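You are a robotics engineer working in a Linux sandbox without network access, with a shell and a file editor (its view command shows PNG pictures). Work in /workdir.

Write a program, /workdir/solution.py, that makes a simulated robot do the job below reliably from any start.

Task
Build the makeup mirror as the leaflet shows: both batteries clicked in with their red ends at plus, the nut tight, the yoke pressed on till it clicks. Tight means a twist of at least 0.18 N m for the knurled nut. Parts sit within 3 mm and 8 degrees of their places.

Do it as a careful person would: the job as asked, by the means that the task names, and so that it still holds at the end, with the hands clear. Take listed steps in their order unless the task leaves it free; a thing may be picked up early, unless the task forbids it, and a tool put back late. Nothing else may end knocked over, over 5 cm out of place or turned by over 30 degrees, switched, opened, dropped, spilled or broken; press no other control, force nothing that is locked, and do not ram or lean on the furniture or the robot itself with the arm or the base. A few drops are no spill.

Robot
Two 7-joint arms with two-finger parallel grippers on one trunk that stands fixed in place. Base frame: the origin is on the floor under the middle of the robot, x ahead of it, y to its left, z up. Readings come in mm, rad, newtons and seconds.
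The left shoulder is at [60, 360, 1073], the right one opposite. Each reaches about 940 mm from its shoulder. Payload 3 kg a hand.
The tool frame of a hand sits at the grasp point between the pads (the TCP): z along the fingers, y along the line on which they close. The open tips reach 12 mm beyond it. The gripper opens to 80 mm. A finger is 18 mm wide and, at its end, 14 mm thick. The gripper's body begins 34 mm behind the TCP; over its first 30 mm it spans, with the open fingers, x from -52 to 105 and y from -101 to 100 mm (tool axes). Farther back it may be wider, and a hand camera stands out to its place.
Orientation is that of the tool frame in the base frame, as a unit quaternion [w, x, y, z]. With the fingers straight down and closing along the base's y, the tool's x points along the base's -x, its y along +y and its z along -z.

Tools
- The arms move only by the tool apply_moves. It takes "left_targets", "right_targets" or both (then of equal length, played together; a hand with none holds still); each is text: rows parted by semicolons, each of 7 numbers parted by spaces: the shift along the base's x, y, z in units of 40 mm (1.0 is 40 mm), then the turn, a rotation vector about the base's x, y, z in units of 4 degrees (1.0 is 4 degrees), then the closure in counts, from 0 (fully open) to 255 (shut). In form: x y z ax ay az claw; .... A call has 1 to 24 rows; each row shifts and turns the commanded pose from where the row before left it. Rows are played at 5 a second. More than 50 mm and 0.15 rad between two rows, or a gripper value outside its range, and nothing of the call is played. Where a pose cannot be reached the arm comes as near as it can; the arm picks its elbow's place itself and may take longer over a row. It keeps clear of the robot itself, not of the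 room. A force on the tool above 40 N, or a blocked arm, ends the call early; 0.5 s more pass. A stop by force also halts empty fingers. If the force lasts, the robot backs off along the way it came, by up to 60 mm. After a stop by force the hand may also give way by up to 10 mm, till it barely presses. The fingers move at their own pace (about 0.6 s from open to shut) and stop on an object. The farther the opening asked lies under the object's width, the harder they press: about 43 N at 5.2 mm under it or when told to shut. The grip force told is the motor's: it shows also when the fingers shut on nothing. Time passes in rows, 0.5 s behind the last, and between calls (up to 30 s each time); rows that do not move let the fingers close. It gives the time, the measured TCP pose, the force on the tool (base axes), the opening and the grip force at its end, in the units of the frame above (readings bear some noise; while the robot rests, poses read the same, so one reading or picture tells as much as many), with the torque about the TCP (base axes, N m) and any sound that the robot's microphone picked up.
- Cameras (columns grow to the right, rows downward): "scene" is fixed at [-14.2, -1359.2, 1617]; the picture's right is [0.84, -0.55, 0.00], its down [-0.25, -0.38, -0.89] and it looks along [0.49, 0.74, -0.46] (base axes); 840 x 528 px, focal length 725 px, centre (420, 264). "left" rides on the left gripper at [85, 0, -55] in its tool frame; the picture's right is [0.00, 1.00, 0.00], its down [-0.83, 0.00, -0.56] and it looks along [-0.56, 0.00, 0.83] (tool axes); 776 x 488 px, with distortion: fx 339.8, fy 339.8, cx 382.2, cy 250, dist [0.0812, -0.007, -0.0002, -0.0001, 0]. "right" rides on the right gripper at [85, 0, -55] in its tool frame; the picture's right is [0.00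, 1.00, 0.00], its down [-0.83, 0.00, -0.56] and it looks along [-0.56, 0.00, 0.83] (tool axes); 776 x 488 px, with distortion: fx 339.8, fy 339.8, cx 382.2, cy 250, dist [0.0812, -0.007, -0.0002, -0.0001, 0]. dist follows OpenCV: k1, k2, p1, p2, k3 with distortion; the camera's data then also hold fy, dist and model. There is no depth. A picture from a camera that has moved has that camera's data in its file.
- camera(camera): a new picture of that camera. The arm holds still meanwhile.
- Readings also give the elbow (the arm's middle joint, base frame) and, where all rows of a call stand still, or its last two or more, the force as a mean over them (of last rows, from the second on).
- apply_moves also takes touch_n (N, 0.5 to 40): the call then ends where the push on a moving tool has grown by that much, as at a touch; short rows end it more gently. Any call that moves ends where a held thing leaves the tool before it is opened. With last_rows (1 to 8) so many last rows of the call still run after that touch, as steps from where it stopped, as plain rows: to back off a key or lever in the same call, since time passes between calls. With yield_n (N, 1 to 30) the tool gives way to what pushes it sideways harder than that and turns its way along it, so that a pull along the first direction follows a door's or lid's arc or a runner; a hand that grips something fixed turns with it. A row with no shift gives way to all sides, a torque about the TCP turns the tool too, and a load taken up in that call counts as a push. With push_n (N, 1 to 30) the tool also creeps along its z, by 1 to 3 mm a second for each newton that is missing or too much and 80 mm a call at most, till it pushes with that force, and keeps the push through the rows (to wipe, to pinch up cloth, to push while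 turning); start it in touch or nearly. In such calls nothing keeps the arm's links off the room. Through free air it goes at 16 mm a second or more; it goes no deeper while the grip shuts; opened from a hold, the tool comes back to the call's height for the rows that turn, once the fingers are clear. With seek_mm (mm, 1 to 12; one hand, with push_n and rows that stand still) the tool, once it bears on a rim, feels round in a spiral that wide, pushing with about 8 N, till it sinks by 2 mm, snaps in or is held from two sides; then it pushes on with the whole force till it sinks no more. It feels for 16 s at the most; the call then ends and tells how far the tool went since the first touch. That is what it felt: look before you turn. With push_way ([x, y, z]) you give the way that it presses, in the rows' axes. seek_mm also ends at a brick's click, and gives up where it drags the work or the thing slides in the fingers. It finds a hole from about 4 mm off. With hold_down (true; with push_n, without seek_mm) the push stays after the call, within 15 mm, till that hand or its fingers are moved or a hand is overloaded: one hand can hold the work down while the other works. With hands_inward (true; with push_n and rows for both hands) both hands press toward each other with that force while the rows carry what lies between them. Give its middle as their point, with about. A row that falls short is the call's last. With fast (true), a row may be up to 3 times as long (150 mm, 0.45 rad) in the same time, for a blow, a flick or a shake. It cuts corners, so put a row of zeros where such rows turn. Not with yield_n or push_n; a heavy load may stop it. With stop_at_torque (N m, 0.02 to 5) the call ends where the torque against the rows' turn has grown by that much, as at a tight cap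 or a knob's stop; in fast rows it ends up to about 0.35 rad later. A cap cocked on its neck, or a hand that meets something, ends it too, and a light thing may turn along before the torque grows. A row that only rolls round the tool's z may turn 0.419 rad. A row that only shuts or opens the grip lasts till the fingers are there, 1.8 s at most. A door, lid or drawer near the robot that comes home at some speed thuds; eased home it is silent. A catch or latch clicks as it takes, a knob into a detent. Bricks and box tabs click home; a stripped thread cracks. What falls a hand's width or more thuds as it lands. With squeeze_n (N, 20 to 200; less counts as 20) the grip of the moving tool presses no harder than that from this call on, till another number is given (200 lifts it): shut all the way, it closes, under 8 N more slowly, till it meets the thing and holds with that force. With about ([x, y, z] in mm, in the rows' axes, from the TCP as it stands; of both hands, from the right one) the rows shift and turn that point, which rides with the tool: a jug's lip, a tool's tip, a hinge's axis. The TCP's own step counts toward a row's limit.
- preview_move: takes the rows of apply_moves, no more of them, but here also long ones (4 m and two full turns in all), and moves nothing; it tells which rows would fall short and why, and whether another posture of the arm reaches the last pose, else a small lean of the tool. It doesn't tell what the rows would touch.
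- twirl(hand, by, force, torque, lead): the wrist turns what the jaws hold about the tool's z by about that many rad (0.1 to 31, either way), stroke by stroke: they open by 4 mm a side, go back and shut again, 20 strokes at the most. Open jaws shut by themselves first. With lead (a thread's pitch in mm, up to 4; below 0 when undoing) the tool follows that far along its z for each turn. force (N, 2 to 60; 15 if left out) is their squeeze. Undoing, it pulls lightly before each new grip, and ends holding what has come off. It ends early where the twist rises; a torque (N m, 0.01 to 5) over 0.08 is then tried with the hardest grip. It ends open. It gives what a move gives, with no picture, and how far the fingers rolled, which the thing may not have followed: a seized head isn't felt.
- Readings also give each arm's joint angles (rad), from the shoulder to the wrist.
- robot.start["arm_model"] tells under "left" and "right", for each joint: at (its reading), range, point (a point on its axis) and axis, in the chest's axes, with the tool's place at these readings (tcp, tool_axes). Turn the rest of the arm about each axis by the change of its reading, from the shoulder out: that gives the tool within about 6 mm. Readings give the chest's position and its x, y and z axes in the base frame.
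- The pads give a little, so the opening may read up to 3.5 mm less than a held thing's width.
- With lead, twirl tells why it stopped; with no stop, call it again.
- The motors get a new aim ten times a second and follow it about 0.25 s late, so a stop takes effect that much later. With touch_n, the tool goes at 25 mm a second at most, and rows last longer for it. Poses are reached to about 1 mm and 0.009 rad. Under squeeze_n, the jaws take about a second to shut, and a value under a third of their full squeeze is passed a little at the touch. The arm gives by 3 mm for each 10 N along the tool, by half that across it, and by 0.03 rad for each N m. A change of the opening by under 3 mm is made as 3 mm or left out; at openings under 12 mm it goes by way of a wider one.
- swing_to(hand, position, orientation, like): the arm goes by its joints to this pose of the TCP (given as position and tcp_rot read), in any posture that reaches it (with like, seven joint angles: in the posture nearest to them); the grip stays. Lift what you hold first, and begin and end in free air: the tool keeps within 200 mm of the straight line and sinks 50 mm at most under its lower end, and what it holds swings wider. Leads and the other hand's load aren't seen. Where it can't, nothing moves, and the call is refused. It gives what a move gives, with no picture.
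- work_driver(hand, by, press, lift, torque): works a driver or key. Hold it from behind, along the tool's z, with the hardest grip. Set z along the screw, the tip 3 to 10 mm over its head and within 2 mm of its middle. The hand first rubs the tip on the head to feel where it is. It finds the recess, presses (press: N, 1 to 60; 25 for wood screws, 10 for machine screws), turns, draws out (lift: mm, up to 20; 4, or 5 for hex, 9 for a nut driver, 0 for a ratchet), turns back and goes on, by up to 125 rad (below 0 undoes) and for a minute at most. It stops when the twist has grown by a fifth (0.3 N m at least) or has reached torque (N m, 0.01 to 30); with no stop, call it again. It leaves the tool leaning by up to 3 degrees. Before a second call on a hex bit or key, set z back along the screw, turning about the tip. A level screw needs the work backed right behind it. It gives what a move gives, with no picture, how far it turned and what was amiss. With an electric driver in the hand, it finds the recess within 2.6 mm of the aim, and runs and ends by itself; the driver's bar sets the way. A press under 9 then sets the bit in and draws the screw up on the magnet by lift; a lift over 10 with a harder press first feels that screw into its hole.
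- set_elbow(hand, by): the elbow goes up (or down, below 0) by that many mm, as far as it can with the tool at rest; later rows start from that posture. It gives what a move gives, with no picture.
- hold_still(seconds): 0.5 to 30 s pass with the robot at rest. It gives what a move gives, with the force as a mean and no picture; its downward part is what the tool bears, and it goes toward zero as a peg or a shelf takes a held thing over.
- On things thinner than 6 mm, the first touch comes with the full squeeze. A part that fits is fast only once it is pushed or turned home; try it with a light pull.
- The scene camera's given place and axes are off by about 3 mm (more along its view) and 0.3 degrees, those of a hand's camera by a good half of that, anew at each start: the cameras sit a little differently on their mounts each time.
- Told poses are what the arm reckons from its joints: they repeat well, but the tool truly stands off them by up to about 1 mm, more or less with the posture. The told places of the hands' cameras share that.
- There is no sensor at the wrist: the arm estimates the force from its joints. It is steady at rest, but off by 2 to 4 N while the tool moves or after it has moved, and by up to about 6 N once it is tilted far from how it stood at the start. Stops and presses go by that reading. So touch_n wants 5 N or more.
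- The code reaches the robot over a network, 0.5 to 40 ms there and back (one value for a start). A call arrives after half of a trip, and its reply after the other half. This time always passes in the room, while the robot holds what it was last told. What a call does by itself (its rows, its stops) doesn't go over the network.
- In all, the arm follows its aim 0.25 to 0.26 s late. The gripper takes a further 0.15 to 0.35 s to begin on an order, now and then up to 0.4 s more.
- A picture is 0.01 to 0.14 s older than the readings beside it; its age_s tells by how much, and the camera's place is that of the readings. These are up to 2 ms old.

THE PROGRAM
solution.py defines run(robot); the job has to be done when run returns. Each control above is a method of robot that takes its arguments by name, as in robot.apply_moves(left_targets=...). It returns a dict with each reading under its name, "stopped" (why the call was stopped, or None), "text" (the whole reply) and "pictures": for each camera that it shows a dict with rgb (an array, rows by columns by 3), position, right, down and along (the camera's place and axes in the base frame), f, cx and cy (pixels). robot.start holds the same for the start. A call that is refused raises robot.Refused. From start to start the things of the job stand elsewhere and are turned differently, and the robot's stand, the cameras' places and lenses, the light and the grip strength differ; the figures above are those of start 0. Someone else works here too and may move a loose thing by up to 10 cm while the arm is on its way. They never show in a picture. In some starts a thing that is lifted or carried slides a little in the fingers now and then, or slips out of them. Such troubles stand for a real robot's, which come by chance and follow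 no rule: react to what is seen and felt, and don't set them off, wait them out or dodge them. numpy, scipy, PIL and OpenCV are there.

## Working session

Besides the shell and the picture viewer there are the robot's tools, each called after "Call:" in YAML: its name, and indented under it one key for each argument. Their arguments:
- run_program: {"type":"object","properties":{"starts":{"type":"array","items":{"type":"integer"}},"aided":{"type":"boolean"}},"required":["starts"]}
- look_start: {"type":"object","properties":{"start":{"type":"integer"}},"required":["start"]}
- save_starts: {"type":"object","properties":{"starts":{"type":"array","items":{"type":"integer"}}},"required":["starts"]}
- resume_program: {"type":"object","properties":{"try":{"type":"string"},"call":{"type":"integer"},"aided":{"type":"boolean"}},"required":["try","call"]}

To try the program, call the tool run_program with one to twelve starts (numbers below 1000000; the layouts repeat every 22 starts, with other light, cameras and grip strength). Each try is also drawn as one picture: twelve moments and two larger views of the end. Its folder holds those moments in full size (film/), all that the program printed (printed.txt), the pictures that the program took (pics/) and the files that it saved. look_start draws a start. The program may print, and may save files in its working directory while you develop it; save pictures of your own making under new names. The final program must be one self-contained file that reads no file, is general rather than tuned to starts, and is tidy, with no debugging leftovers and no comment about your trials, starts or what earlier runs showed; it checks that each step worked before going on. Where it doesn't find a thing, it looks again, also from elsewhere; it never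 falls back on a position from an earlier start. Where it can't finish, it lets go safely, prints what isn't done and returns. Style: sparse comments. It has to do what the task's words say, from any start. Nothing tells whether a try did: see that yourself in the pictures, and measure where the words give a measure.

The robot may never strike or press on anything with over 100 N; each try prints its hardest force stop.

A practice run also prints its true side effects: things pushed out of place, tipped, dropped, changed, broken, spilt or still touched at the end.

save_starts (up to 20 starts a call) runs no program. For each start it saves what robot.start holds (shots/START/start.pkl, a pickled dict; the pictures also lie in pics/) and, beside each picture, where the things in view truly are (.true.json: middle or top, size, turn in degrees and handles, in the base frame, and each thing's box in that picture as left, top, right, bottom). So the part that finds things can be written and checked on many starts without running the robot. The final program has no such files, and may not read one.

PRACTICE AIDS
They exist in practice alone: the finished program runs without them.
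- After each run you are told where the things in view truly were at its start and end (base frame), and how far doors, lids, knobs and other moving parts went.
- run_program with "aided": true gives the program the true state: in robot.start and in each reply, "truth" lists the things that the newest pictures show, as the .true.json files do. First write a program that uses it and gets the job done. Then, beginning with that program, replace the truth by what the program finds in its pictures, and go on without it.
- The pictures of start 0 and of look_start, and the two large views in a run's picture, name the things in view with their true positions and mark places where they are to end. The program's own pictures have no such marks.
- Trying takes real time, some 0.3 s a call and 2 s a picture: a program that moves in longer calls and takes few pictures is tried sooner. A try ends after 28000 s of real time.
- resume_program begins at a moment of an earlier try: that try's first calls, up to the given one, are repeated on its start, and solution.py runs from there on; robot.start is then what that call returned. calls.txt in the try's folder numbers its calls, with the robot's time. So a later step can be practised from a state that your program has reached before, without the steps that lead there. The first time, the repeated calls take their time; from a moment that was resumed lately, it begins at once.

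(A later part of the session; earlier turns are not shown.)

```bash
cd /workdir; cat dev/src/c_plan.py
```

```text
# ---------------------------------------------------------------- grips and room to move

HAND = [Box((-20.5, 20.5), (-101, 101), (-60, -34)), Box((-28, 28), (-101, 101), (-105, -60)),
        Box((-52, -20), (-17, 17), (-82, -45)), Box((78, 112), (-18, 18), (-82, -50)),
        Box((20, 55), (-9, 9), (-100, -80)), Box((55, 85), (-9, 9), (-92, -70)), Box((-48, 48), (-48, 48), (-260, -105))]
HAND_CORNERS = np.concatenate([grid_of(*box.limits) for box in HAND])
FAR = 32.0
NOTHING = np.zeros((0, 3))
Grip = collections.namedtuple("Grip", "cost pose width fits", defaults=[True])
Plan = collections.namedtuple("Plan", "cost grip")
Relay = collections.namedtuple("Relay", "cost grip place ways")


def distance_to(boxes, T, points):
    limits, points = np.array([box.limits for box in boxes]), T[:3, :3].T @ points.T - (T[:3, 3] @ T[:3, :3])[:, None]
    points = points[:, ((points > limits[..., :1].min(0) - FAR) & (points < limits[..., 1:].max(0) + FAR)).all(0)]
    beyond = np.maximum(limits[..., :1] - points, points - limits[..., 1:])
    return (norm(np.maximum(beyond, 0), axis=1) + np.minimum(beyond.max(1), 0)).min(initial=FAR)


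def distance_to_limb(end, direction, length, radius, points):
    points = points[points[:, 2] > end[2] - 2 * radius - FAR]
    along = np.clip((end - points) @ direction, 0, length)
    return min(norm(points - end + along[:, None] * direction, axis=1).min(initial=math.inf), end[2] - TABLE) - radius


def stand(x, y, z, rotation=np.eye(3)):
    return frame((x, y, z), rotation)


def at_height(T, z):
    return stand(*T[:2, 3], z, T[:3, :3])


def grip_at(height, lean, ahead=0.0, yaw=0.0):
    rotation = hand(yaw, lean)
    return frame(height * Z + ahead * rotation[:, 2], rotation)


def kind(key):
    return key.rstrip(" 12")


def laid_at(name, T, spot):
    """The pose with the turn of T in which a part lies on the table with its middle over a spot."""
    T = shifted(T, spot - middle_of(name, T))
    return shifted(T, (TABLE - apply(T, SKINS[name])[:, 2].min()) * Z)


@dataclass
class Part:
    """seat is the part's height in the base. grips are in the part's frame and hold for each of its turns; with those that
    fit, it can be put on. lays are its ways to lie on the table, each with the turns from which it settles into that.
    doubt is how far it may settle in the fingers."""
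    seat: float
    grips: list
    turns: list
    lays: list
    doubt: tuple = (1.5, 0.5, 2.5, 1.5, 4, 1.5)


def first(option):
    return option[0]


WALL = 4.0
SAME = frame()
ANY_YAW = spins(Z, range(0, 360, 15))
HALF_TURN = spins(Z, (0, 180))
ROLLED = spins(X, range(-60, 61, 5))
SIDEWAYS = frame(rotation=ON_ITS_SIDE)
FLIPS = {name: stand(0, 0, height, turn(X, 180))
         for name, height in (("cover", 0), ("column", 24.9), ("nut", 11.9), ("head", 0))}
POST_GRIPS = [stand(68.5 * s, 13 * t, -43, hand(90 * t, lean)) for s in SIDES for t in SIDES for lean in (35, 38, 45, 52)]
BATTERY_GRIPS = [Grip(abs(lean) / 10 + 5 * (ahead < -8) + abs(aside), grip_at(0, lean, ahead, 90) @ stand(aside, 0, 0), 49.5)
                 for lean in range(-20, 41, 10) for ahead, aside in ((-8, 0), (-12, 0), (-9, -5), (-9, 5))]
BATTERY_GRIPS += [Grip(cost + abs(x) / 10 + lean / 10, stand(x, 0, height + math.sqrt(lean) / 2, hand(0, lean)), 13.6, False)
                  for cost, height in ((4, 7), (6, 11)) for x in (-19, -10, 0, 10, 19) for lean in (0, 15, 30)]
COVER_GRIPS = [Grip((lean - 42) / 3, shifted(grip_at(43.5, lean), 1.3 * X), 26.6) for lean in (42, 47)]
COVER_GRIPS += [Grip(3, grip_at(41, lean), 26.6, False) for lean in (0, 20)]
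COVER_GRIPS += [Grip(8, FLIPS["cover"] @ stand(0, 62.5 * s, -2, hand(0, lean)), WALL, False) for s in SIDES for lean in (0, 42)]
YOKE_GRIPS = [Grip(0, grip_at(17, 0, yaw=yaw), 20.9) for yaw in (-19, 19)]
YOKE_GRIPS += [Grip(4, shifted(grip_at(81, lean, -11, 90), 68 * s * X), 16.4, False) for s in SIDES for lean in (-45, -55)]
YOKE_GRIPS += [Grip(6 + abs(lean) / 20, frame(yoke_arc(angle), turn(Y, -angle) @ turn(X, roll))
                    @ grip_at(0, lean, -5 - abs(lean) / 11, yaw), 7.8, False)
               for angle in (25, 45, 65) for roll in range(0, 360, 30) for lean in (-45, 0, 45) for yaw in (0, 180)]
HEAD_GRIPS = [Grip(max(lean / 10, -lean / 6) + abs(around) / 15, frame(turn(Y, around) @ (47 * Z), hand(0, lean)), 16.0)
              for lean in range(-50, 51, 10) for around in (0, 20, 40, -20, -40) if lean * around >= 0]
HEAD_GRIPS += [Grip(8, frame(turn(Y, around) @ (47 * Z), hand(0, lean)), 16.0, False)
               for around in (-60, 60) for lean in (around / 2, around, around * 1.5)]
HEAD_GRIPS += [Grip(12, frame(rotation=turn(X, 90)) @ stand(x, 0, z, hand(yaw, lean)), 14.6, False)
               for x, z, yaw, lean in ((73.8, 7.8, 0, 45), (71, 7.5, 0, 22), (68.5, 5.5, 0, 0), (68.5, 5.5, 180, 0))]
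HEAD_TURNS = HALF_TURN + [FLIPS["head"] @ spin for spin in HALF_TURN]
PARTS = {
    "base": Part(0, [Grip(lean / 10, grip_at(84, lean), 11.8) for lean in (0, 15, 30, 45)], ANY_YAW, [(SAME, ANY_YAW)]),
    "battery": Part(27, BATTERY_GRIPS, HALF_TURN, [(SAME, ROLLED)], (0.3, 0.3, 1.5, 2, 2, 2)),
    "cover": Part(16, COVER_GRIPS, ANY_YAW, [(lay, ANY_YAW) for lay in (SAME, SIDEWAYS, FLIPS["cover"])]),
    "column": Part(55, [Grip(lean / 10, grip_at(24 + lean / 15, lean), 21.1) for lean in (0, 15, 30)]
                   + [Grip(8, grip_at(16, lean, -8), 21.1) for lean in (-45, -55)]
                   + [Grip(8, grip_at(13, -89, -4), 21.1, False)],
                   ANY_YAW + [FLIPS["column"] @ spin for spin in ANY_YAW], [(SAME, ANY_YAW), (SIDEWAYS, ANY_YAW)]),
    "nut": Part(80, [Grip(abs(lean) / 10 + 4 * (lean < 0), grip_at(14 + abs(lean) / 15, lean), 31.0)
                     for lean in (0, 15, 30, -27)]
                + [Grip(8, grip_at(7, lean, -10), 31.0) for lean in (-45, -55)] + [Grip(8, grip_at(6, -90, -4), 31.0, False)],
                ANY_YAW + [FLIPS["nut"] @ spin for spin in ANY_YAW],
                [(SAME, ANY_YAW), (SIDEWAYS, [tip @ spin for tip in spins(Y, (0, -12, 12)) for spin in ANY_YAW]),
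                 (FLIPS["nut"], ANY_YAW)]),
    "yoke": Part(94, YOKE_GRIPS, HALF_TURN, [(SAME, HALF_TURN), (frame(rotation=turn(X, 91.4)), HALF_TURN)],
                 (1.5, 0.5, 2.5, 2, 4, 3)),
    "head": Part(179, HEAD_GRIPS, HEAD_TURNS, [(lay, HEAD_TURNS) for lay in spins(Y, (0, 45)) + spins(X, [90])]),
}


def hold_of(name, grip):
    """The part's pose in the hand. The column and the head are alike either way up: their top is toward the hand."""
    hold = inv(grip)
    return hold @ FLIPS[name] if name in ("column", "head") and hold[2, 2] > 0 else hold


class Table:
    """What is known to lie where, and what the hands can do there."""

    def __init__(self):
        self.loose, self.lost, self.fitted, self.mishaps, self.wall, self.views = {}, set(), [], [], 480.0, []

    @property
    def base(self):
        return self.loose["base"]

    def has(self, name):
        return any(name == fitted for fitted, _ in self.fitted)

    def skin(self, key):
        things = [(kind(key), SAME)] + self.fitted * (key == "base")
        return np.concatenate([apply(self.loose[key] @ T, SKINS[name]) for name, T in things])

    def obstacles(self, *without):
        return np.concatenate([self.skin(key) for key in self.loose if key not in without] + [np.zeros((1, 3))])

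    def off_base(self, key):
        """The gap between a loose part and the base, seen from above."""
        return cKDTree(self.skin("base")[:, :2]).query(self.skin(key)[:, :2])[0].min()

    def room(self, arm, T, width, points, gripped=NOTHING):
        """The least gap between the arm and the points, the table or the wall; only the fingers may touch gripped."""
        wrist, forearm, pin, _, _ = arm.posture(T)
        corners, tips = apply(T, HAND_CORNERS), apply(T, mirrored((9, width / 2 + 14, 12)))
        return min(distance_to(HAND, T, points), distance_to(HAND, T, gripped), distance_to(fingers(width), T, points),
                   distance_to_limb(wrist, forearm, 250, 70, points),
                   distance_to_limb(wrist + 70 * pin, forearm, 120, 60, points),
                   corners[:, 2].min() - TABLE, 4 * (tips[:, 2].min() - TABLE),
                   self.wall - corners[:, 1].max(), self.wall - wrist[1] - 130)

    def effort(self, arm, T, width, points, gripped=NOTHING, grace=0):
        """The cost of coming down to a pose; infinite where it is out of reach or in the way of something."""
        if T[2, 2] > -0.45:
            return math.inf
        slack = min(arm.slack(T), arm.slack(lifted(T, 70)))
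        room = math.inf if slack >= -2 * grace else -math.inf
        for up in (0, 12, 30, 55):
            if room >= -grace:
                room = min(room, self.room(arm, lifted(T, up), width, points, gripped))
        if room < -grace:
            return math.inf
        _, _, _, bend, roll = arm.posture(T)
        distrust = sum(6 * math.exp(-sum(gap(T, mishap)) / 20) for mishap in self.mishaps)
        return (4 * math.exp(-slack / 15) + 8 * math.exp(-room / 4) + max(0, 30 - bend) / 10
                + abs(roll - arm.posture(arm.pose).roll) / 400 + distrust)

    def widest(self, arm, poses, width, points):
        """The widest opening round a part's width for which the fingers have room at the poses."""
        openings = [min(OPEN, width + extra) for extra in (OPEN, 28, 17, 9)]
        return next((opening for opening in openings if all(self.room(arm, T, opening, points) > 3 for T in poses)),
                    openings[-1])

    def grips_on(self, arm, key, T, fitting=False):
        """The grips that a hand can take on a part that lies at T, with all their costs."""
        name, points = kind(key), self.obstacles(key)
        gripped = apply(T, SKINS[name])
        for grip in PARTS[name].grips:
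            turned = []
            for spin in PARTS[name].turns if grip.fits or not fitting else ():
                pose = T @ spin @ grip.pose
                if pose[2, 2] < -0.5 and abs(pose[2, 1]) < (0.4 if grip.fits and name != "head" else 0.75):
                    cost = grip.cost + 20 * abs(pose[2, 1]) + self.effort(arm, pose, grip.width + 9, points, gripped)
                    turned.append(grip._replace(cost=cost, pose=spin @ grip.pose))
            yield from (each for each in sorted(turned, key=first)[:5] if each.cost < math.inf)

    def placings(self, arm, hold, width, targets, points, grace=0):
        """(cost, target) for the targets at which a part that is held so can be let go, the easiest first."""
        options = [(self.effort(arm, target @ inv(hold), width + 8, points, grace=grace), target) for target in targets]
        return sorted((option for option in options if option[0] < math.inf), key=first)

    def plan_move(self, arm, key, T, grips, targets):
        """The easiest of the grips on a part at T that also serves to put it at one of the targets."""
        points, queue = self.obstacles(key), [(grip.cost + 4, grip, None) for grip in grips]
        while queue:
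            queue.sort(key=first)
            cost, grip, goal = queue.pop(0)
            if goal is None:
                hold = hold_of(kind(key), grip.pose)
                queue += [(grip.cost + more, grip, target @ inv(hold))
                          for more, target in self.placings(arm, hold, grip.width, targets, points)[:2]]
            elif arm.reaches(T @ grip.pose, goal):
                log('plan', arm.side, key, '%.1f' % cost, 'w', grip.width, *['yaw %.0f tilt %.0f' % (tilt_and_yaw(H)[1], np.degrees(norm(tilt_and_yaw(H)[0]))) for H in (T @ grip.pose, goal)])  #D
                return Plan(cost, grip)
        return Plan(math.inf, None)

    def handy(self, T, points, spare):
        """Whether the right hand can do all the work on a base that stands there."""
        arm, radial = self.right, heading(T[:3, 3] - self.right.shoulder)
        poses = [stand(*T[:2, 3], TABLE + height, hand(radial)) for height in (90, 270)]
        if not self.has("cover"):
            poses += [T @ stand(0, side * SLOT, height) @ grip_at(0, 10, -8, 90 * side)
                      for side in SIDES for height in (38, 90)]
        if min(map(arm.slack, poses)) < spare:
            return False
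        poses += [stand(*T[:2, 3], TABLE + 94, hand(radial + yaw)) for yaw in range(-100, 201, 30)]
        return all(self.room(arm, pose, 60, points) > spare for pose in poses)

    def shoves(self, arm, key):
        """(cost, hand pose, shift) for the pushes with shut fingers that take a thing along a free way."""
        skin, points, middle = self.skin(key), self.obstacles(key), middle_of(kind(key), self.loose[key])
        nearby, radius = cKDTree(points), norm((skin - middle)[:, :2], axis=1).max()
        for way in ring(1, 0, 18):
            lane = skin[(abs((skin - middle) @ np.cross(Z, way)) < 9) & (skin[:, 2] < skin[:, 2].min() + 45)]
            touching = [(nearby.query(skin + far * way + 5 * Z, distance_upper_bound=4)[0] < 4).sum()
                        for far in range(0, 121, 10)]
            for far in (40, 80, 120) if len(lane) else ():
                goal = middle + far * way
                if max(touching[:far // 10 + 1]) > touching[0] + 8 or not self.is_bare(goal, radius + 25):
                    break
                back, shift, options = lane[np.argmin(lane @ way)], (far + 10) * way, []
                start = middle + ((back - middle) @ way - 22) * way
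                for yaw, lean in itertools.product(range(0, 360, 30), (0, 22, 45)):
                    pose = stand(*start[:2], max(back[2] + 6, TABLE + 17), hand(heading(way) + yaw, lean))
                    cost = self.effort(arm, pose, 0, np.r_[points, skin]) + lean / 10 + 3 * bool(yaw % 90)
                    for k in (1, 0.5):
                        cost += cost < math.inf and self.effort(arm, shifted(pose, k * shift), 0, points)
                    options.append((cost, pose, shift))
                if min(options, key=first)[0] < math.inf and norm((goal - self.right.shoulder)[:2]) < 770:
                    yield min(options, key=first)

    def plan_shove(self, arm, key):
        """(thing, hand pose, shift) for the push, of a part or of the base beside it, that best frees the part."""
        plans = []
        for pushed in (key, "base") if self.off_base(key) < 100 else (key,):
            before = self.loose[pushed]
            for cost, pose, shift in list(self.shoves(arm, pushed)):
                self.loose[pushed] = shifted(before, shift - 10 * unit(shift))
                if pushed != key and not self.handy(self.base, self.obstacles("base"), 3):
                    continue
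                room = cKDTree(self.obstacles(key)[:, :2]).query(self.skin(key)[:, :2])[0].min()
                grips = self.grips_on(self.right, key, self.loose[key])
                cost = cost / 2 + 5 * (pushed != key) + min([grip.cost for grip in grips] + [50])
                plans.append((cost - (min(room, 60) + min(self.off_base(key), 120)) / 6, pushed, pose, shift))
            self.loose[pushed] = before
        log('shoves', [(round(p[0]), p[1], f1(p[3][:2])) for p in sorted(plans, key=first)[:4]])  #D
        return next((plan[1:] for plan in sorted(plans, key=first)[:8] if arm.reaches(plan[2], shifted(*plan[2:]))), None)

    def gauge(self, arm, load):
        """A function that tells the clearance of the hand, and of the held part's skin if there is one, at a pose."""
        points, width = self.obstacles(), OPEN if load is None else arm.width
        nearby = cKDTree(points)

        def clearance(T):
            room = self.room(arm, T, width, points)
            if load is None:
                return room
            carried = apply(T, load)
            return min(room, nearby.query(carried, distance_upper_bound=2 * FAR)[0].min() / 1.6, carried[:, 2].min() - TABLE)

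        return clearance

    def plan_way(self, arm, goal, load=None, onward=()):
        """Poses that lead to the goal over what is in the way, and leave the arm fit for the onward poses.

        A load goes no higher than it must, and not toward the table's edge."""
        start, clearance, ways = arm.pose, self.gauge(arm, load), []

        def clear_height(T):
            lowest = max(T[2, 3], TABLE + 165) if load is None or "base" in self.lost else TABLE + 35
            heights, rooms = lowest + np.arange(0, 330, 15), []
            while len(rooms) < len(heights) and max(rooms, default=0) <= 16:
                T = at_height(T, heights[len(rooms)])
                rooms.append(min(clearance(T), arm.slack(T) + 25))
            return heights[np.argmax(rooms)]

        def drawn_in(T, by, upright):
            x, y, z = T[:3, 3] + by * unit((arm.shoulder - T[:3, 3]) * (1, 1, 0))
            return stand(x if load is None else max(x, min(T[0, 3], 590)), y, z,
                         hand(tilt_and_yaw(T)[1]) if upright else T[:3, :3])

        for other_way, upright, inward in itertools.product((False, True), (False, True), (0, 70, 140)):
            near, far = drawn_in(start, inward, upright), drawn_in(goal, inward, upright)
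            track = arm.route(near, far, 30, other_way)
            track = [start] + (arm.route(start, near, 30) + track + arm.route(far, goal, 30) if inward or upright else track)
            heights, index = np.array([clear_height(T) for T in track]), np.arange(len(track))
            heights[[0, -1]] = np.maximum(heights[[0, -1]], (start[2, 3], goal[2, 3]))
            heights = (heights - 30 * np.maximum(abs(index - index[:, None]) - 1, 0)).max(1)
            track = [at_height(T, height) for T, height in zip(track, heights)]
            up, down = (arm.route(a, b) if gap(a, b)[0] > 0.01 else [] for a, b in ((start, track[0]), (track[-1], goal)))
            poses = up + track[1:] + down
            least, misses = min(map(clearance, track)), arm.misses(poses)
            if least > 0 and 0 not in misses:
                ways.append((min(least - 12, 0) - 5 * len(misses) - 20 * (not arm.reaches(*onward, by=poses)), poses))
                if ways[-1][0] == 0:
                    log('way', other_way, upright, inward, round(least), heights[::2].round())  #D
                    return poses
        if not ways:
            raise Trouble("there is no free way")
        log('way poor', [round(way[0]) for way in ways])  #D
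        return max(ways, key=first)[1]

    def is_bare(self, spot, radius):
        """Whether a round spot lies wholly on the table."""
        edge = ring(radius, TABLE, 16) + (*spot[:2], 0)
        return all(any(view.sample("no wood", point[None]) < 0.5 for view in self.views if view.sees(point[None])[0])
                   for point in edge[edge[:, 0] < 600])

    def places(self, key, T, near, openness=0.5):
        """(pose, ways to let go) for laying a part from T on bare table, the nearest and most open spots first."""
        name, taken = kind(key), []
        radius = max(30, norm(SKINS[name] - SKINS[name].mean(0), axis=1).max())
        spots = grid_of(range(500, 821, 15), range(-520, 300, 15), 0)
        rooms = np.minimum(cKDTree(self.obstacles(key)[:, :2]).query(spots[:, :2])[0] - radius, 100)
        order = np.argsort(norm((spots - near)[:, :2], axis=1) - openness * rooms + 2000 * (rooms < 20))
        for spot in spots[order[rooms[order] > 6]]:
            in_reach = norm((spot - self.right.shoulder)[:2]) < (830 if name == "cover" else 760)
            if "base" in self.lost and norm((spot - self.base[:3, 3])[:2]) < 190 + radius:
                continue
            if in_reach and all(norm(spot - old) > 45 for old in taken) and self.is_bare(spot, radius + 20):
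                taken.append(spot)
                for lay, turns in PARTS[name].lays[:1 if T[2, 2] > 0.95 else None]:
                    for spin in spins(Z, (0,) if turns is ANY_YAW and abs(lay[2, 2]) > 0.99 else range(0, 360, 45)):
                        yield laid_at(name, spin @ lay, spot), [laid_at(name, spin @ lay @ each, spot) for each in turns]

    def find_wall(self):
        """The wall on the left runs along the table's edge."""
        view, ys = self.views[0], np.arange(380, 700, 5)
        wood = [y for y in ys if view.sample("wood", grid_of(range(620, 800, 15), y, TABLE)) > 0.5]
        self.wall = max(wood, default=440) + 20.0
        log('wall', self.wall)  #D
```

```bash
cd /workdir; cat dev/src/d_job.py | sed -n 1,450p
```

```text
# ---------------------------------------------------------------- looking

LOOKOUTS = {"left": (150,), "right": (-130, -460)}
PARKED = {"left": stand(530, 150, 1380, hand(0)), "right": stand(500, -480, 1120, hand(0))}
BATTERIES = "battery 1", "battery 2"


class Watcher(Table):
    """Moves the cameras about and keeps track of the things."""

    def __init__(self, robot):
        super().__init__()
        self.robot = robot
        self.left, self.right = Arm(robot, "left"), Arm(robot, "right")
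        self.arm, self.searches = self.left, 0
        self.held = self.grip = self.hold = self.first_hold = self.aim = None

    def use(self, arm):
        if arm is not self.arm:
            self.park()
            self.arm = arm

    def park(self):
        self.arm.opening = OPEN
        self.travel(PARKED[self.arm.side])

    @property
    def load(self):
        return apply(self.hold, SKINS[kind(self.held)]) if self.held else None

    @property
    def slipped(self):
        return self.held and abs(self.arm.width - self.grip.width) > min(3, self.grip.width / 2)

    def travel(self, goal, *onward):
        if abs(self.arm.read("joint angles")[4]) > 2.2:
            self.arm.untwist()
        poses = self.plan_way(self.arm, goal, self.load, onward)
        if self.held in BATTERIES:
            # At half the pace, as it rolls far if it falls.
            poses = [T for a, b in zip([self.arm.pose] + poses, poses) for T in (a @ nudge(six_of(inv(a) @ b) / 2), b)]
        poses = drop_test(self, poses)  #D
        stopped = poses and self.arm.play(poses)
        if stopped:
            raise Trouble(stopped)
        if max(gap(self.arm.pose, goal)) > 3:
            self.arm.go(goal)

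    def survey(self):
        self.views = []
        for arm in (self.left, self.right):
            self.use(arm)
            shots = [arm.first_shot]
            for y in LOOKOUTS[arm.side]:
                arm.go(stand(570, y, 1030, hand(0, 12)))
                shots.insert(0, (arm.look().picture, arm.pose))
            for shot in shots[::-1]:
                if not arm.calibrated:
                    arm.calibrate(*shot)
            self.views += [arm.view_of(*shot) for shot in shots]
            arm.wood = wood_colour(arm.view_of(*shots[0]))
        self.find_wall()
        for name, stance in LAID_OUT.items():
            found = sightings(name, [stance], self.views)
            for i, key in enumerate(BATTERIES if name == "battery" else (name,)):
                if i < len(found):
                    self.note(key, found[i])
                elif name != "leaflet":
                    self.lost.add(key)
            if found and name in ("leaflet", "base", "head", "yoke"):
                for view in self.views:
                    view.cover.append((SOLIDS[name], found[0]))
        if not self.lost.intersection(BATTERIES):
            one, other = (self.loose[key] for key in BATTERIES)
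            self.loose["battery rest"] = frame((one + other)[:3, 3] / 2, one[:3, :3])

    def note(self, key, T):
        on_rest = key in ("yoke", "head") and T[2, 2] > 0.99 and abs((T - LAID_OUT[key].pose)[2, 3]) < 5
        for each in (key, key + " rest") if on_rest else (key,):
            self.loose[each] = T
            self.lost.discard(each)
        note_pose('note', key, T, self.robot)  #D

    def look(self):
        view = self.arm.look()
        if self.held:
            self.check_hold(view)
        return view

    def check_hold(self, view):
        """Measures how the part lies in the fingers, also if it has slid down in them, and hides it in the view."""
        name = kind(self.held)
        if self.slipped:
            raise Trouble(f"the {name} slipped out")
        solids, doubt, expected = SOLIDS[name], np.array(PARTS[name].doubt), view.tool @ self.first_hold
        T, share = fit(solids, expected, [view], doubt, view.tool, 12)
        slides = [fit(solids, shifted(expected, -drop * Z), [view], doubt * (1.5, 1, 1.5, 1, 2, 1), view.tool, 30)[0]
                  for drop in (4, 11, 18, 25)]
        slid, slid_share = best(fit(solids, slid, [view], doubt, view.tool) for slid in slides)
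        log('hold', name, '%.2f %.2f' % (share, slid_share), f1(six_of(inv(view.tool) @ T @ inv(self.first_hold))), f1(six_of(inv(view.tool) @ slid @ inv(self.first_hold))))  #D
        note_fit(name, view, expected, T, share)  #D
        if slid_share > share + 0.1:
            T, share = slid, slid_share
        if share > 0.3:
            self.hold = inv(view.tool) @ T
            if max(gap(self.hold, self.first_hold)) > 4:
                self.first_hold = self.hold
        note_pose('held', name, view.tool @ self.hold, self.robot)  #D
        view.cover.append((solids, view.tool @ self.hold))

    def look_at(self, point, distance, bearing=0, slanted=False):
        """Takes a picture of a point from about that far and that side; gives None where the arm has no room for it."""
        arm, clearance = self.arm, self.gauge(self.arm, self.load)
        tries = [(1, 20), (1, 5), (1, -10), (1.3, 5), (1.3, -10), (1.3, -25), (1.8, -25)]
        for farther, lean in [(1, -5)] * slanted + tries:
            T = frame(rotation=hand(heading(point - arm.shoulder) + bearing, lean))
            T = shifted(T, point - apply(T @ arm.mount, farther * distance * np.array([0, -0.1, 1])))
            if arm.slack(T) > 10 and clearance(T) > 25:
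                arm.opening = 0 if self.held else OPEN
                self.travel(T)
                return self.look()
        return None

    def see_base(self):
        """A picture from where the hand is, or from above if its camera points past the base."""
        view = self.look()
        if view.pose[2, 2] > -0.65:
            view = self.look_at(apply(self.base, 80 * Z), 280) or view
        return view

    def model(self, key):
        """A thing's solids; the base's include what is fitted on it, as far as that shows."""
        if key != "base":
            return SOLIDS[kind(key)] + HEAD * (key == "head rest" and "head" in self.loose)
        solids = BASE[:1] + ROD if self.has("cover") else BASE
        if self.has("cover") and not self.has("yoke"):
            solids = solids + BLADE
        return solids + [solid.raised(T[2, 3]) for name, T in self.fitted if name not in ("battery", "head")
                         for solid in SOLIDS[name]]

    def known(self):
        things = [(kind(key), T) for key, T in self.loose.items() if key not in self.lost]
        return things + [(name, self.base @ T) for name, T in self.fitted if "base" not in self.lost]

    def is_twin(self, key, T):
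        """Whether a sighting of a battery is really one of the other battery."""
        offsets = [inv(other) @ T for name, other in self.known() if name == kind(key)]
        return any(abs(off[0, 3]) < (30 if off[0, 0] > 0.97 else 12) and abs(off[1, 3]) < 12 for off in offsets)

    def find(self, key):
        """Looks for a thing however it lies: first where it was, then all over the table, and from several sides."""
        self.use(self.right)
        name, stances, below = kind(key), FALLEN[kind(key)], 0
        supports = cKDTree(self.obstacles(*self.lost))
        if key == "base" and self.has("cover"):
            below, supports = PARTS["cover"].seat, None
            name, stances = "cover", [Stance(COVER_COLOURS, on_table(below, self.base[:3, :3]))]
        cover = [(SOLIDS[other], T) for other, T in self.known() if other in ("leaflet", "head", "yoke", "column", name)]
        spots = [(*self.loose[key][:2, 3], TABLE)] if key in self.loose else []
        self.searches += 1
        side = 23 * self.searches % 60 - 30
        for spot in np.array(spots + [(700, y, TABLE) for y in (-100, -450, 220)]):
            views = []
            for bearings in ((-60, 0, 60), (120, -120)):
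                for bearing in bearings:
                    view = self.look_at(spot, 330, side + bearing, bearing != 0)
                    if view:
                        view.cover += cover
                        views.append(view)
                for T in sightings(name, stances, views, [(v - 270, v + 270) for v in spot[:2]], supports)[:3] if views else ():
                    if not self.is_twin(key, T) and self.confirm(key, shifted(T, -below * Z), views, side + 30):
                        return
        raise Trouble(f"the {kind(key)} was not found")

    def confirm(self, key, T, views, bearing):
        """Takes a closer look at a sighting from another side, and notes its pose if it holds."""
        before, self.loose[key] = self.loose.get(key), T
        middle = middle_of(kind(key), T)
        close = self.look_at(middle, 220, bearing, True) or self.look_at(middle, 220)
        if close:
            flat, leaning = (fit(self.model(key), T, [close] + views, spread, frame(middle), 14)
                             for spread in (ON_TABLE, ANYHOW))
            log('confirm %.2f %.2f' % (flat[1], leaning[1]))  #D
            leans = norm(six_of(leaning[0] @ inv(T))[3:5]) > 4 and leaning[1] > flat[1] + 0.03
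            T, share = leaning if leans and key not in ("base", "head rest") else flat
            note_fit(key, close, self.loose[key], T, share)  #D
            if share > 0.4 and not self.is_twin(key, T):
                self.note(key, settled(kind(key), levelled(kind(key), T)))
                if key in BATTERIES and norm((T - self.base)[:2, 3]) < 100:
                    self.check_base(close)
                return True
        del self.loose[key]
        if before is not None:
            self.loose[key] = before
        return False

    def locate(self, keys):
        for key in self.lost.intersection(keys):
            self.find(key)

    def measure(self, key, view, limit, spread=ON_TABLE, yaws=(0,)):
        """Refits a loose thing in a view, where it is expected within the limit."""
        before = self.loose[key]
        for wide in (1, 3):
            doubt = np.multiply(spread, (wide, wide, 1, 1, 1, 1))
            T, share = best(fit(self.model(key), before @ spin, [view], doubt, upright_pivot(before), 14 * wide)
                            for spin in spins(Z, yaws))
            if share > 0.38:
                break
        note_fit(key, view, before, T, share, self.model(key))  #D
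        note_pose('measure %.2f' % share, key, T, self.robot)  #D
        if share < 0.38 or norm(T[:3, 3] - before[:3, 3]) > limit:
            self.lost.add(key)
            raise Trouble(f"the {kind(key)} is not where it was")
        self.loose[key] = T

    def check_base(self, view):
        self.measure("base", view, 12, (2.5, 2.5, 1, 0.2, 0.2, 1.5), (0,) if self.has("cover") else (0, -5, 5, -10, 10))

    def turn_by_marks(self, views):
        T = fit(BASE[:2], self.base, views, ON_TABLE, search=14)[0]
        marks = grid_of((36, 38.7, 41.5), (-SLOT, SLOT), 16)
        return [(T @ spin, views[-1].sample("red", apply(T @ spin, marks))) for spin in spins(Z, range(0, 360, 2))]

    def turn_by_shape(self, views):
        shape, doubt = BLADE, 1
        if self.has("yoke"):
            shape, doubt, views = [solid.raised(PARTS["yoke"].seat) for solid in YOKE], 3, views[-1:]
        fits = [fit(shape, self.base @ spin, views, np.array([doubt, doubt, 1, 0.1, 0.1, 8]), shifted(self.base, 108 * Z), 6)
                for spin in spins(Z, range(-90, 90, 10))]
        return [(frame(self.base[:3, 3], turn(Z, heading(T[:, 0]))), share) for T, share in fits]

    def read_base(self):
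        """Finds the base's exact place and turn: by its plus marks, else by the blade or the yoke."""
        self.use(self.right)
        self.locate(["base"])
        covered, views = self.has("cover"), []
        height, distance = (150, 250) if self.has("yoke") else (108, 85) if covered else (20, 250)
        for bearing in (0, 70, 180, -70):
            view = self.look_at(apply(self.base, height * Z), distance, bearing)
            if view is None:
                continue
            if covered and not self.has("yoke"):
                # Each view is a little off; the earlier ones are made to agree with this one.
                before = self.base
                self.check_base(view)
                views = [old.moved((self.base - before)[:3, 3]) for old in views]
            views.append(view)
            if len(views) > covered:
                T, merit = best(self.turn_by_shape(views) if covered else self.turn_by_marks(views))
                note_pose('turn %.2f' % merit, 'base', T, self.robot)  #D
                if merit > 0.45:
                    self.loose["base"] = T
                    return self.check_base(view)
        self.lost.add("base")
        raise Trouble("the base's turn was not seen")

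    def lies_on(self, key, seat, above=3.5, askew=7):
        """Whether a loose part was last seen at a seat in the base, at most that high above it and that much askew."""
        if key not in self.loose or key in self.lost:
            return False
        name = kind(key)
        T = inv(self.base @ seat) @ self.loose[key]
        T = T @ FLIPS[name] if name in ("column", "head") and T[2, 2] < 0 else T
        axes = (0,) if name == "battery" else (2,) if name in ROUND else (0, 2)
        return norm(T[:2, 3]) < 6 and -6 < T[2, 3] < above and all(T[i, i] > math.cos(math.radians(askew)) for i in axes)

    def check_seat(self, key, seat, view):
        """Makes sure by sight that a part which was let go is at its seat."""
        name = kind(key)
        if name != "cover":
            view.cover.append((SOLIDS[name], self.base @ seat))
            self.check_base(view)
            view.cover.pop()
        expected = self.base @ seat
        view.cover.append((ROD + BLADE, self.base))
        aside = 4 if name == "cover" else 1
        T, share = fit(SOLIDS[name], expected, [view], np.array([aside, aside, 3, 2, 2, 2]), search=14)
        note_fit(name, view, expected, T, share)  #D
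        log('seat', name, '%.2f' % share, f1(six_of(inv(expected) @ T)))  #D
        if share < 0.38:
            self.lost.add(key)
            raise Trouble(f"the {name} is not on the base")
        if name == "cover" and norm((T - expected)[:3, 3]) < 15:
            self.loose["base"] = shifted(self.base, (T - expected)[:3, 3] * (1, 1, 0))
        self.note(key, T)
        if not self.lies_on(key, seat):
            raise Trouble(f"the {name} is not seated")

    def count_in(self, key, seat):
        del self.loose[key]
        self.fitted.append((kind(key), seat))
        self.right.clicked = False


# ---------------------------------------------------------------- handling

class Handler(Watcher):
    """Takes, carries and sets down the parts."""

    def follow(self, key, pose, view, limit):
        """Measures a thing anew, and moves a hand pose along with it."""
        before = self.loose[key]
        self.measure(key, view, limit)
        spun = turn(Z, 0 if key in ROUND and abs(before[2, 2]) > 0.99 else six_of(self.loose[key] @ inv(before))[5])
        return frame(spun @ (pose - before)[:3, 3] + (*self.loose[key][:2, 3], before[2, 3]), spun @ pose[:3, :3])

    def pick(self, key, grip):
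        arm, name, points = self.arm, kind(key), self.obstacles(key)
        pose = self.aim = self.loose[key] @ grip.pose
        arm.opening = self.widest(arm, [lifted(pose, up) for up in (22, 45, 70, 100)], grip.width, points)
        self.travel(lifted(pose, 70), pose)
        pose = self.follow(key, pose, arm.look(), 15)
        arm.go(lifted(pose, 22), step=20)
        pose = self.follow(key, pose, arm.look(), 4)
        arm.jaws(min(grip.width + 28, self.widest(arm, [pose, lifted(pose, 11)], grip.width, points)))
        self.lost.add(key)
        arm.go(pose, step=5, within=1.2, touch_n=10)
        width = arm.jaws(0)
        if abs(width - grip.width) > 2:
            raise Trouble(f"the grip on the {name} failed")
        self.lost.discard(key)
        hold = hold_of(name, inv(self.loose.pop(key)) @ pose)
        if name == "yoke" and grip.fits:
            # The pads settle on the nearest flats of the hub.
            askew = wrap(2 * heading(hold[:, 0])) / 2
            hold = frame(rotation=turn(Z, math.copysign(11.25, askew) - askew)) @ hold
        self.held, self.grip, self.hold, self.first_hold, arm.clicked = key, grip._replace(width=width), hold, hold, False
        arm.rise(25, 10)
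        self.look()
        if (arm.pose @ hold)[2, 3] - (arm.pose @ self.hold)[2, 3] > 10 and grip.fits:
            arm.lower(25, 7)
            self.release(18)
            raise Trouble(f"the {name} slid in the fingers")

    def release(self, extra):
        """Lets go; the part counts as lost till it has been seen again."""
        key, self.held = self.held, None
        self.loose[key] = self.arm.pose @ self.hold
        self.lost.add(key)
        self.arm.jaws(min(OPEN, self.grip.width + extra))
        return key

    def set_in(self, pose, slack=6):
        """Lowers the held part till it touches, and feels for the way on as long as it is too high."""
        arm, floor = self.arm, (pose @ self.hold)[2, 3]
        for seeks_left in (2, 1, 0):
            arm.lower(arm.pose[2, 3] - pose[2, 3] + 8, 8, 3)
            log('left to go %.1f' % (arm.pose[2, 3] - pose[2, 3]))  #D
            if arm.pose[2, 3] - pose[2, 3] < 2.5 and arm.width > self.grip.width - 3:
                return
            self.look()
            if (arm.pose @ self.hold)[2, 3] < floor + slack:
                return
            if seeks_left:
                arm.seek()
        raise Trouble(f"the {kind(self.held)} did not go on")

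    def choose(self, targets, grace=2):
        """The easiest of the targets at which the held part can be let go, or None."""
        options = self.placings(self.arm, self.hold, self.grip.width, targets, self.obstacles(), grace)
        return next((target for _, target in options[:5] if self.arm.reaches(target @ inv(self.hold))), None)

    def choose_lay(self, ways, grace=2):
        """As choose; where the fingers would reach the table before the part does, it is let go a little higher."""
        chosen = (self.choose([shifted(way, up * Z) for way in ways], grace) for up in (0, 3, 6))
        return next((target for target in chosen if target is not None), None)

    def put_down(self, place, ways):
        arm, name, target = self.arm, kind(self.held), self.choose_lay(ways)
        if target is None:
            raise Trouble(f"the {name} cannot be put down as it is held")
        self.aim = target @ inv(self.hold)
        self.travel(shifted(self.aim, 20 * Z), self.aim)
        self.look()
        pose = target @ inv(self.hold)
        if name == "head" and self.grip.fits:
            self.set_in(pose)
        else:
            arm.go(shifted(pose, 16 * Z), within=1, touch_n=10)
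            arm.lower(arm.pose[2, 3] - pose[2, 3] + 2, 10 if name == "base" else 7, 3)
        key = self.release(18)
        if name == "cover" and self.grip.width < 2 * WALL:
            arm.go(arm.pose @ stand(0, 0, -35), step=10)
        arm.go(lifted(arm.pose, 45), step=20)
        arm.jaws(OPEN)
        self.loose[key] = place
        self.measure(key, arm.look(), 15)
        self.loose[key] = at_height(self.loose[key], place[2, 3])
        self.lost.discard(key)

    def put_aside(self):
        """Lays the held part on the table, or the head back on its rest."""
        self.look()
        options = itertools.islice(self.places(self.held, self.arm.pose @ self.hold, self.arm.pose[:3, 3]), 400)
        if self.held == "head" and self.grip.fits:
            rest = self.loose["head rest"]
            options = itertools.chain([(rest, [rest @ spin for spin in HALF_TURN])], options)
        for place, ways in options:
            if self.choose_lay(ways, 0) is not None:
                return self.put_down(place, ways)
        raise Trouble(f"there is no place for the {kind(self.held)}")

    def plan_fetch(self, key, T, targets):
        return self.plan_move(self.right, key, T, self.grips_on(self.right, key, T, fitting=True), targets)

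    def plan_relay(self, arm, key, T, targets, moves, count=240):
        """The first of so many moves that leave a part where and how the right hand can take it well.

        With no number of moves, it is one to any open spot."""
        grips, relays = list(self.grips_on(arm, key, T)), []
        options = self.places(key, T, T[:3, 3]) if moves == 1 else self.places(key, T, (660, -300, 0), 4)
        for place, ways in itertools.islice(options, count if grips else 0):
            if max(gap(place, T)) < (20 if moves else 60):
                continue
            if moves == 1 and not any(self.grips_on(self.right, key, place, fitting=True)):
                continue
            cost, grip = self.plan_move(arm, key, T, grips, ways)
            if grip and moves:
                onward = (self.plan_fetch(key, place, targets) if moves == 1
                          else self.plan_relay(self.right, key, place, targets, 1, 48))
                cost += onward.cost if onward.cost < 30 * moves else math.inf
            if cost < math.inf:
                relays.append(Relay(cost, grip, place, ways))
            if len(relays) == 4:
                break
        return min(relays, key=first, default=Relay(math.inf, None, None, None))

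    def bring_closer(self, key, targets):
        for moves, arm in itertools.product((1, 2, None), (self.right, self.left)):
            if any(self.grips_on(arm, key, self.loose[key])):
                self.use(arm)
                relay = self.plan_relay(arm, key, self.loose[key], targets, moves, 120 if moves == 2 else 240)
                if relay.grip:
                    log('relay', arm.side, moves, round(relay.cost), f1(relay.place[:3, 3]))  #D
                    self.pick(key, relay.grip)
                    return self.put_down(relay.place, relay.ways)
        self.shove(key)

    def shove(self, key):
        """Makes room round a part that no hand can grip."""
        for arm in (self.right, self.left):
            self.use(arm)
            plan = self.plan_shove(arm, key)
            if plan:
                pushed, pose, shift = plan
                log('shove', pushed, f1(pose[:3, 3]), f1(shift))  #D
                self.aim, arm.opening = pose, 0
```

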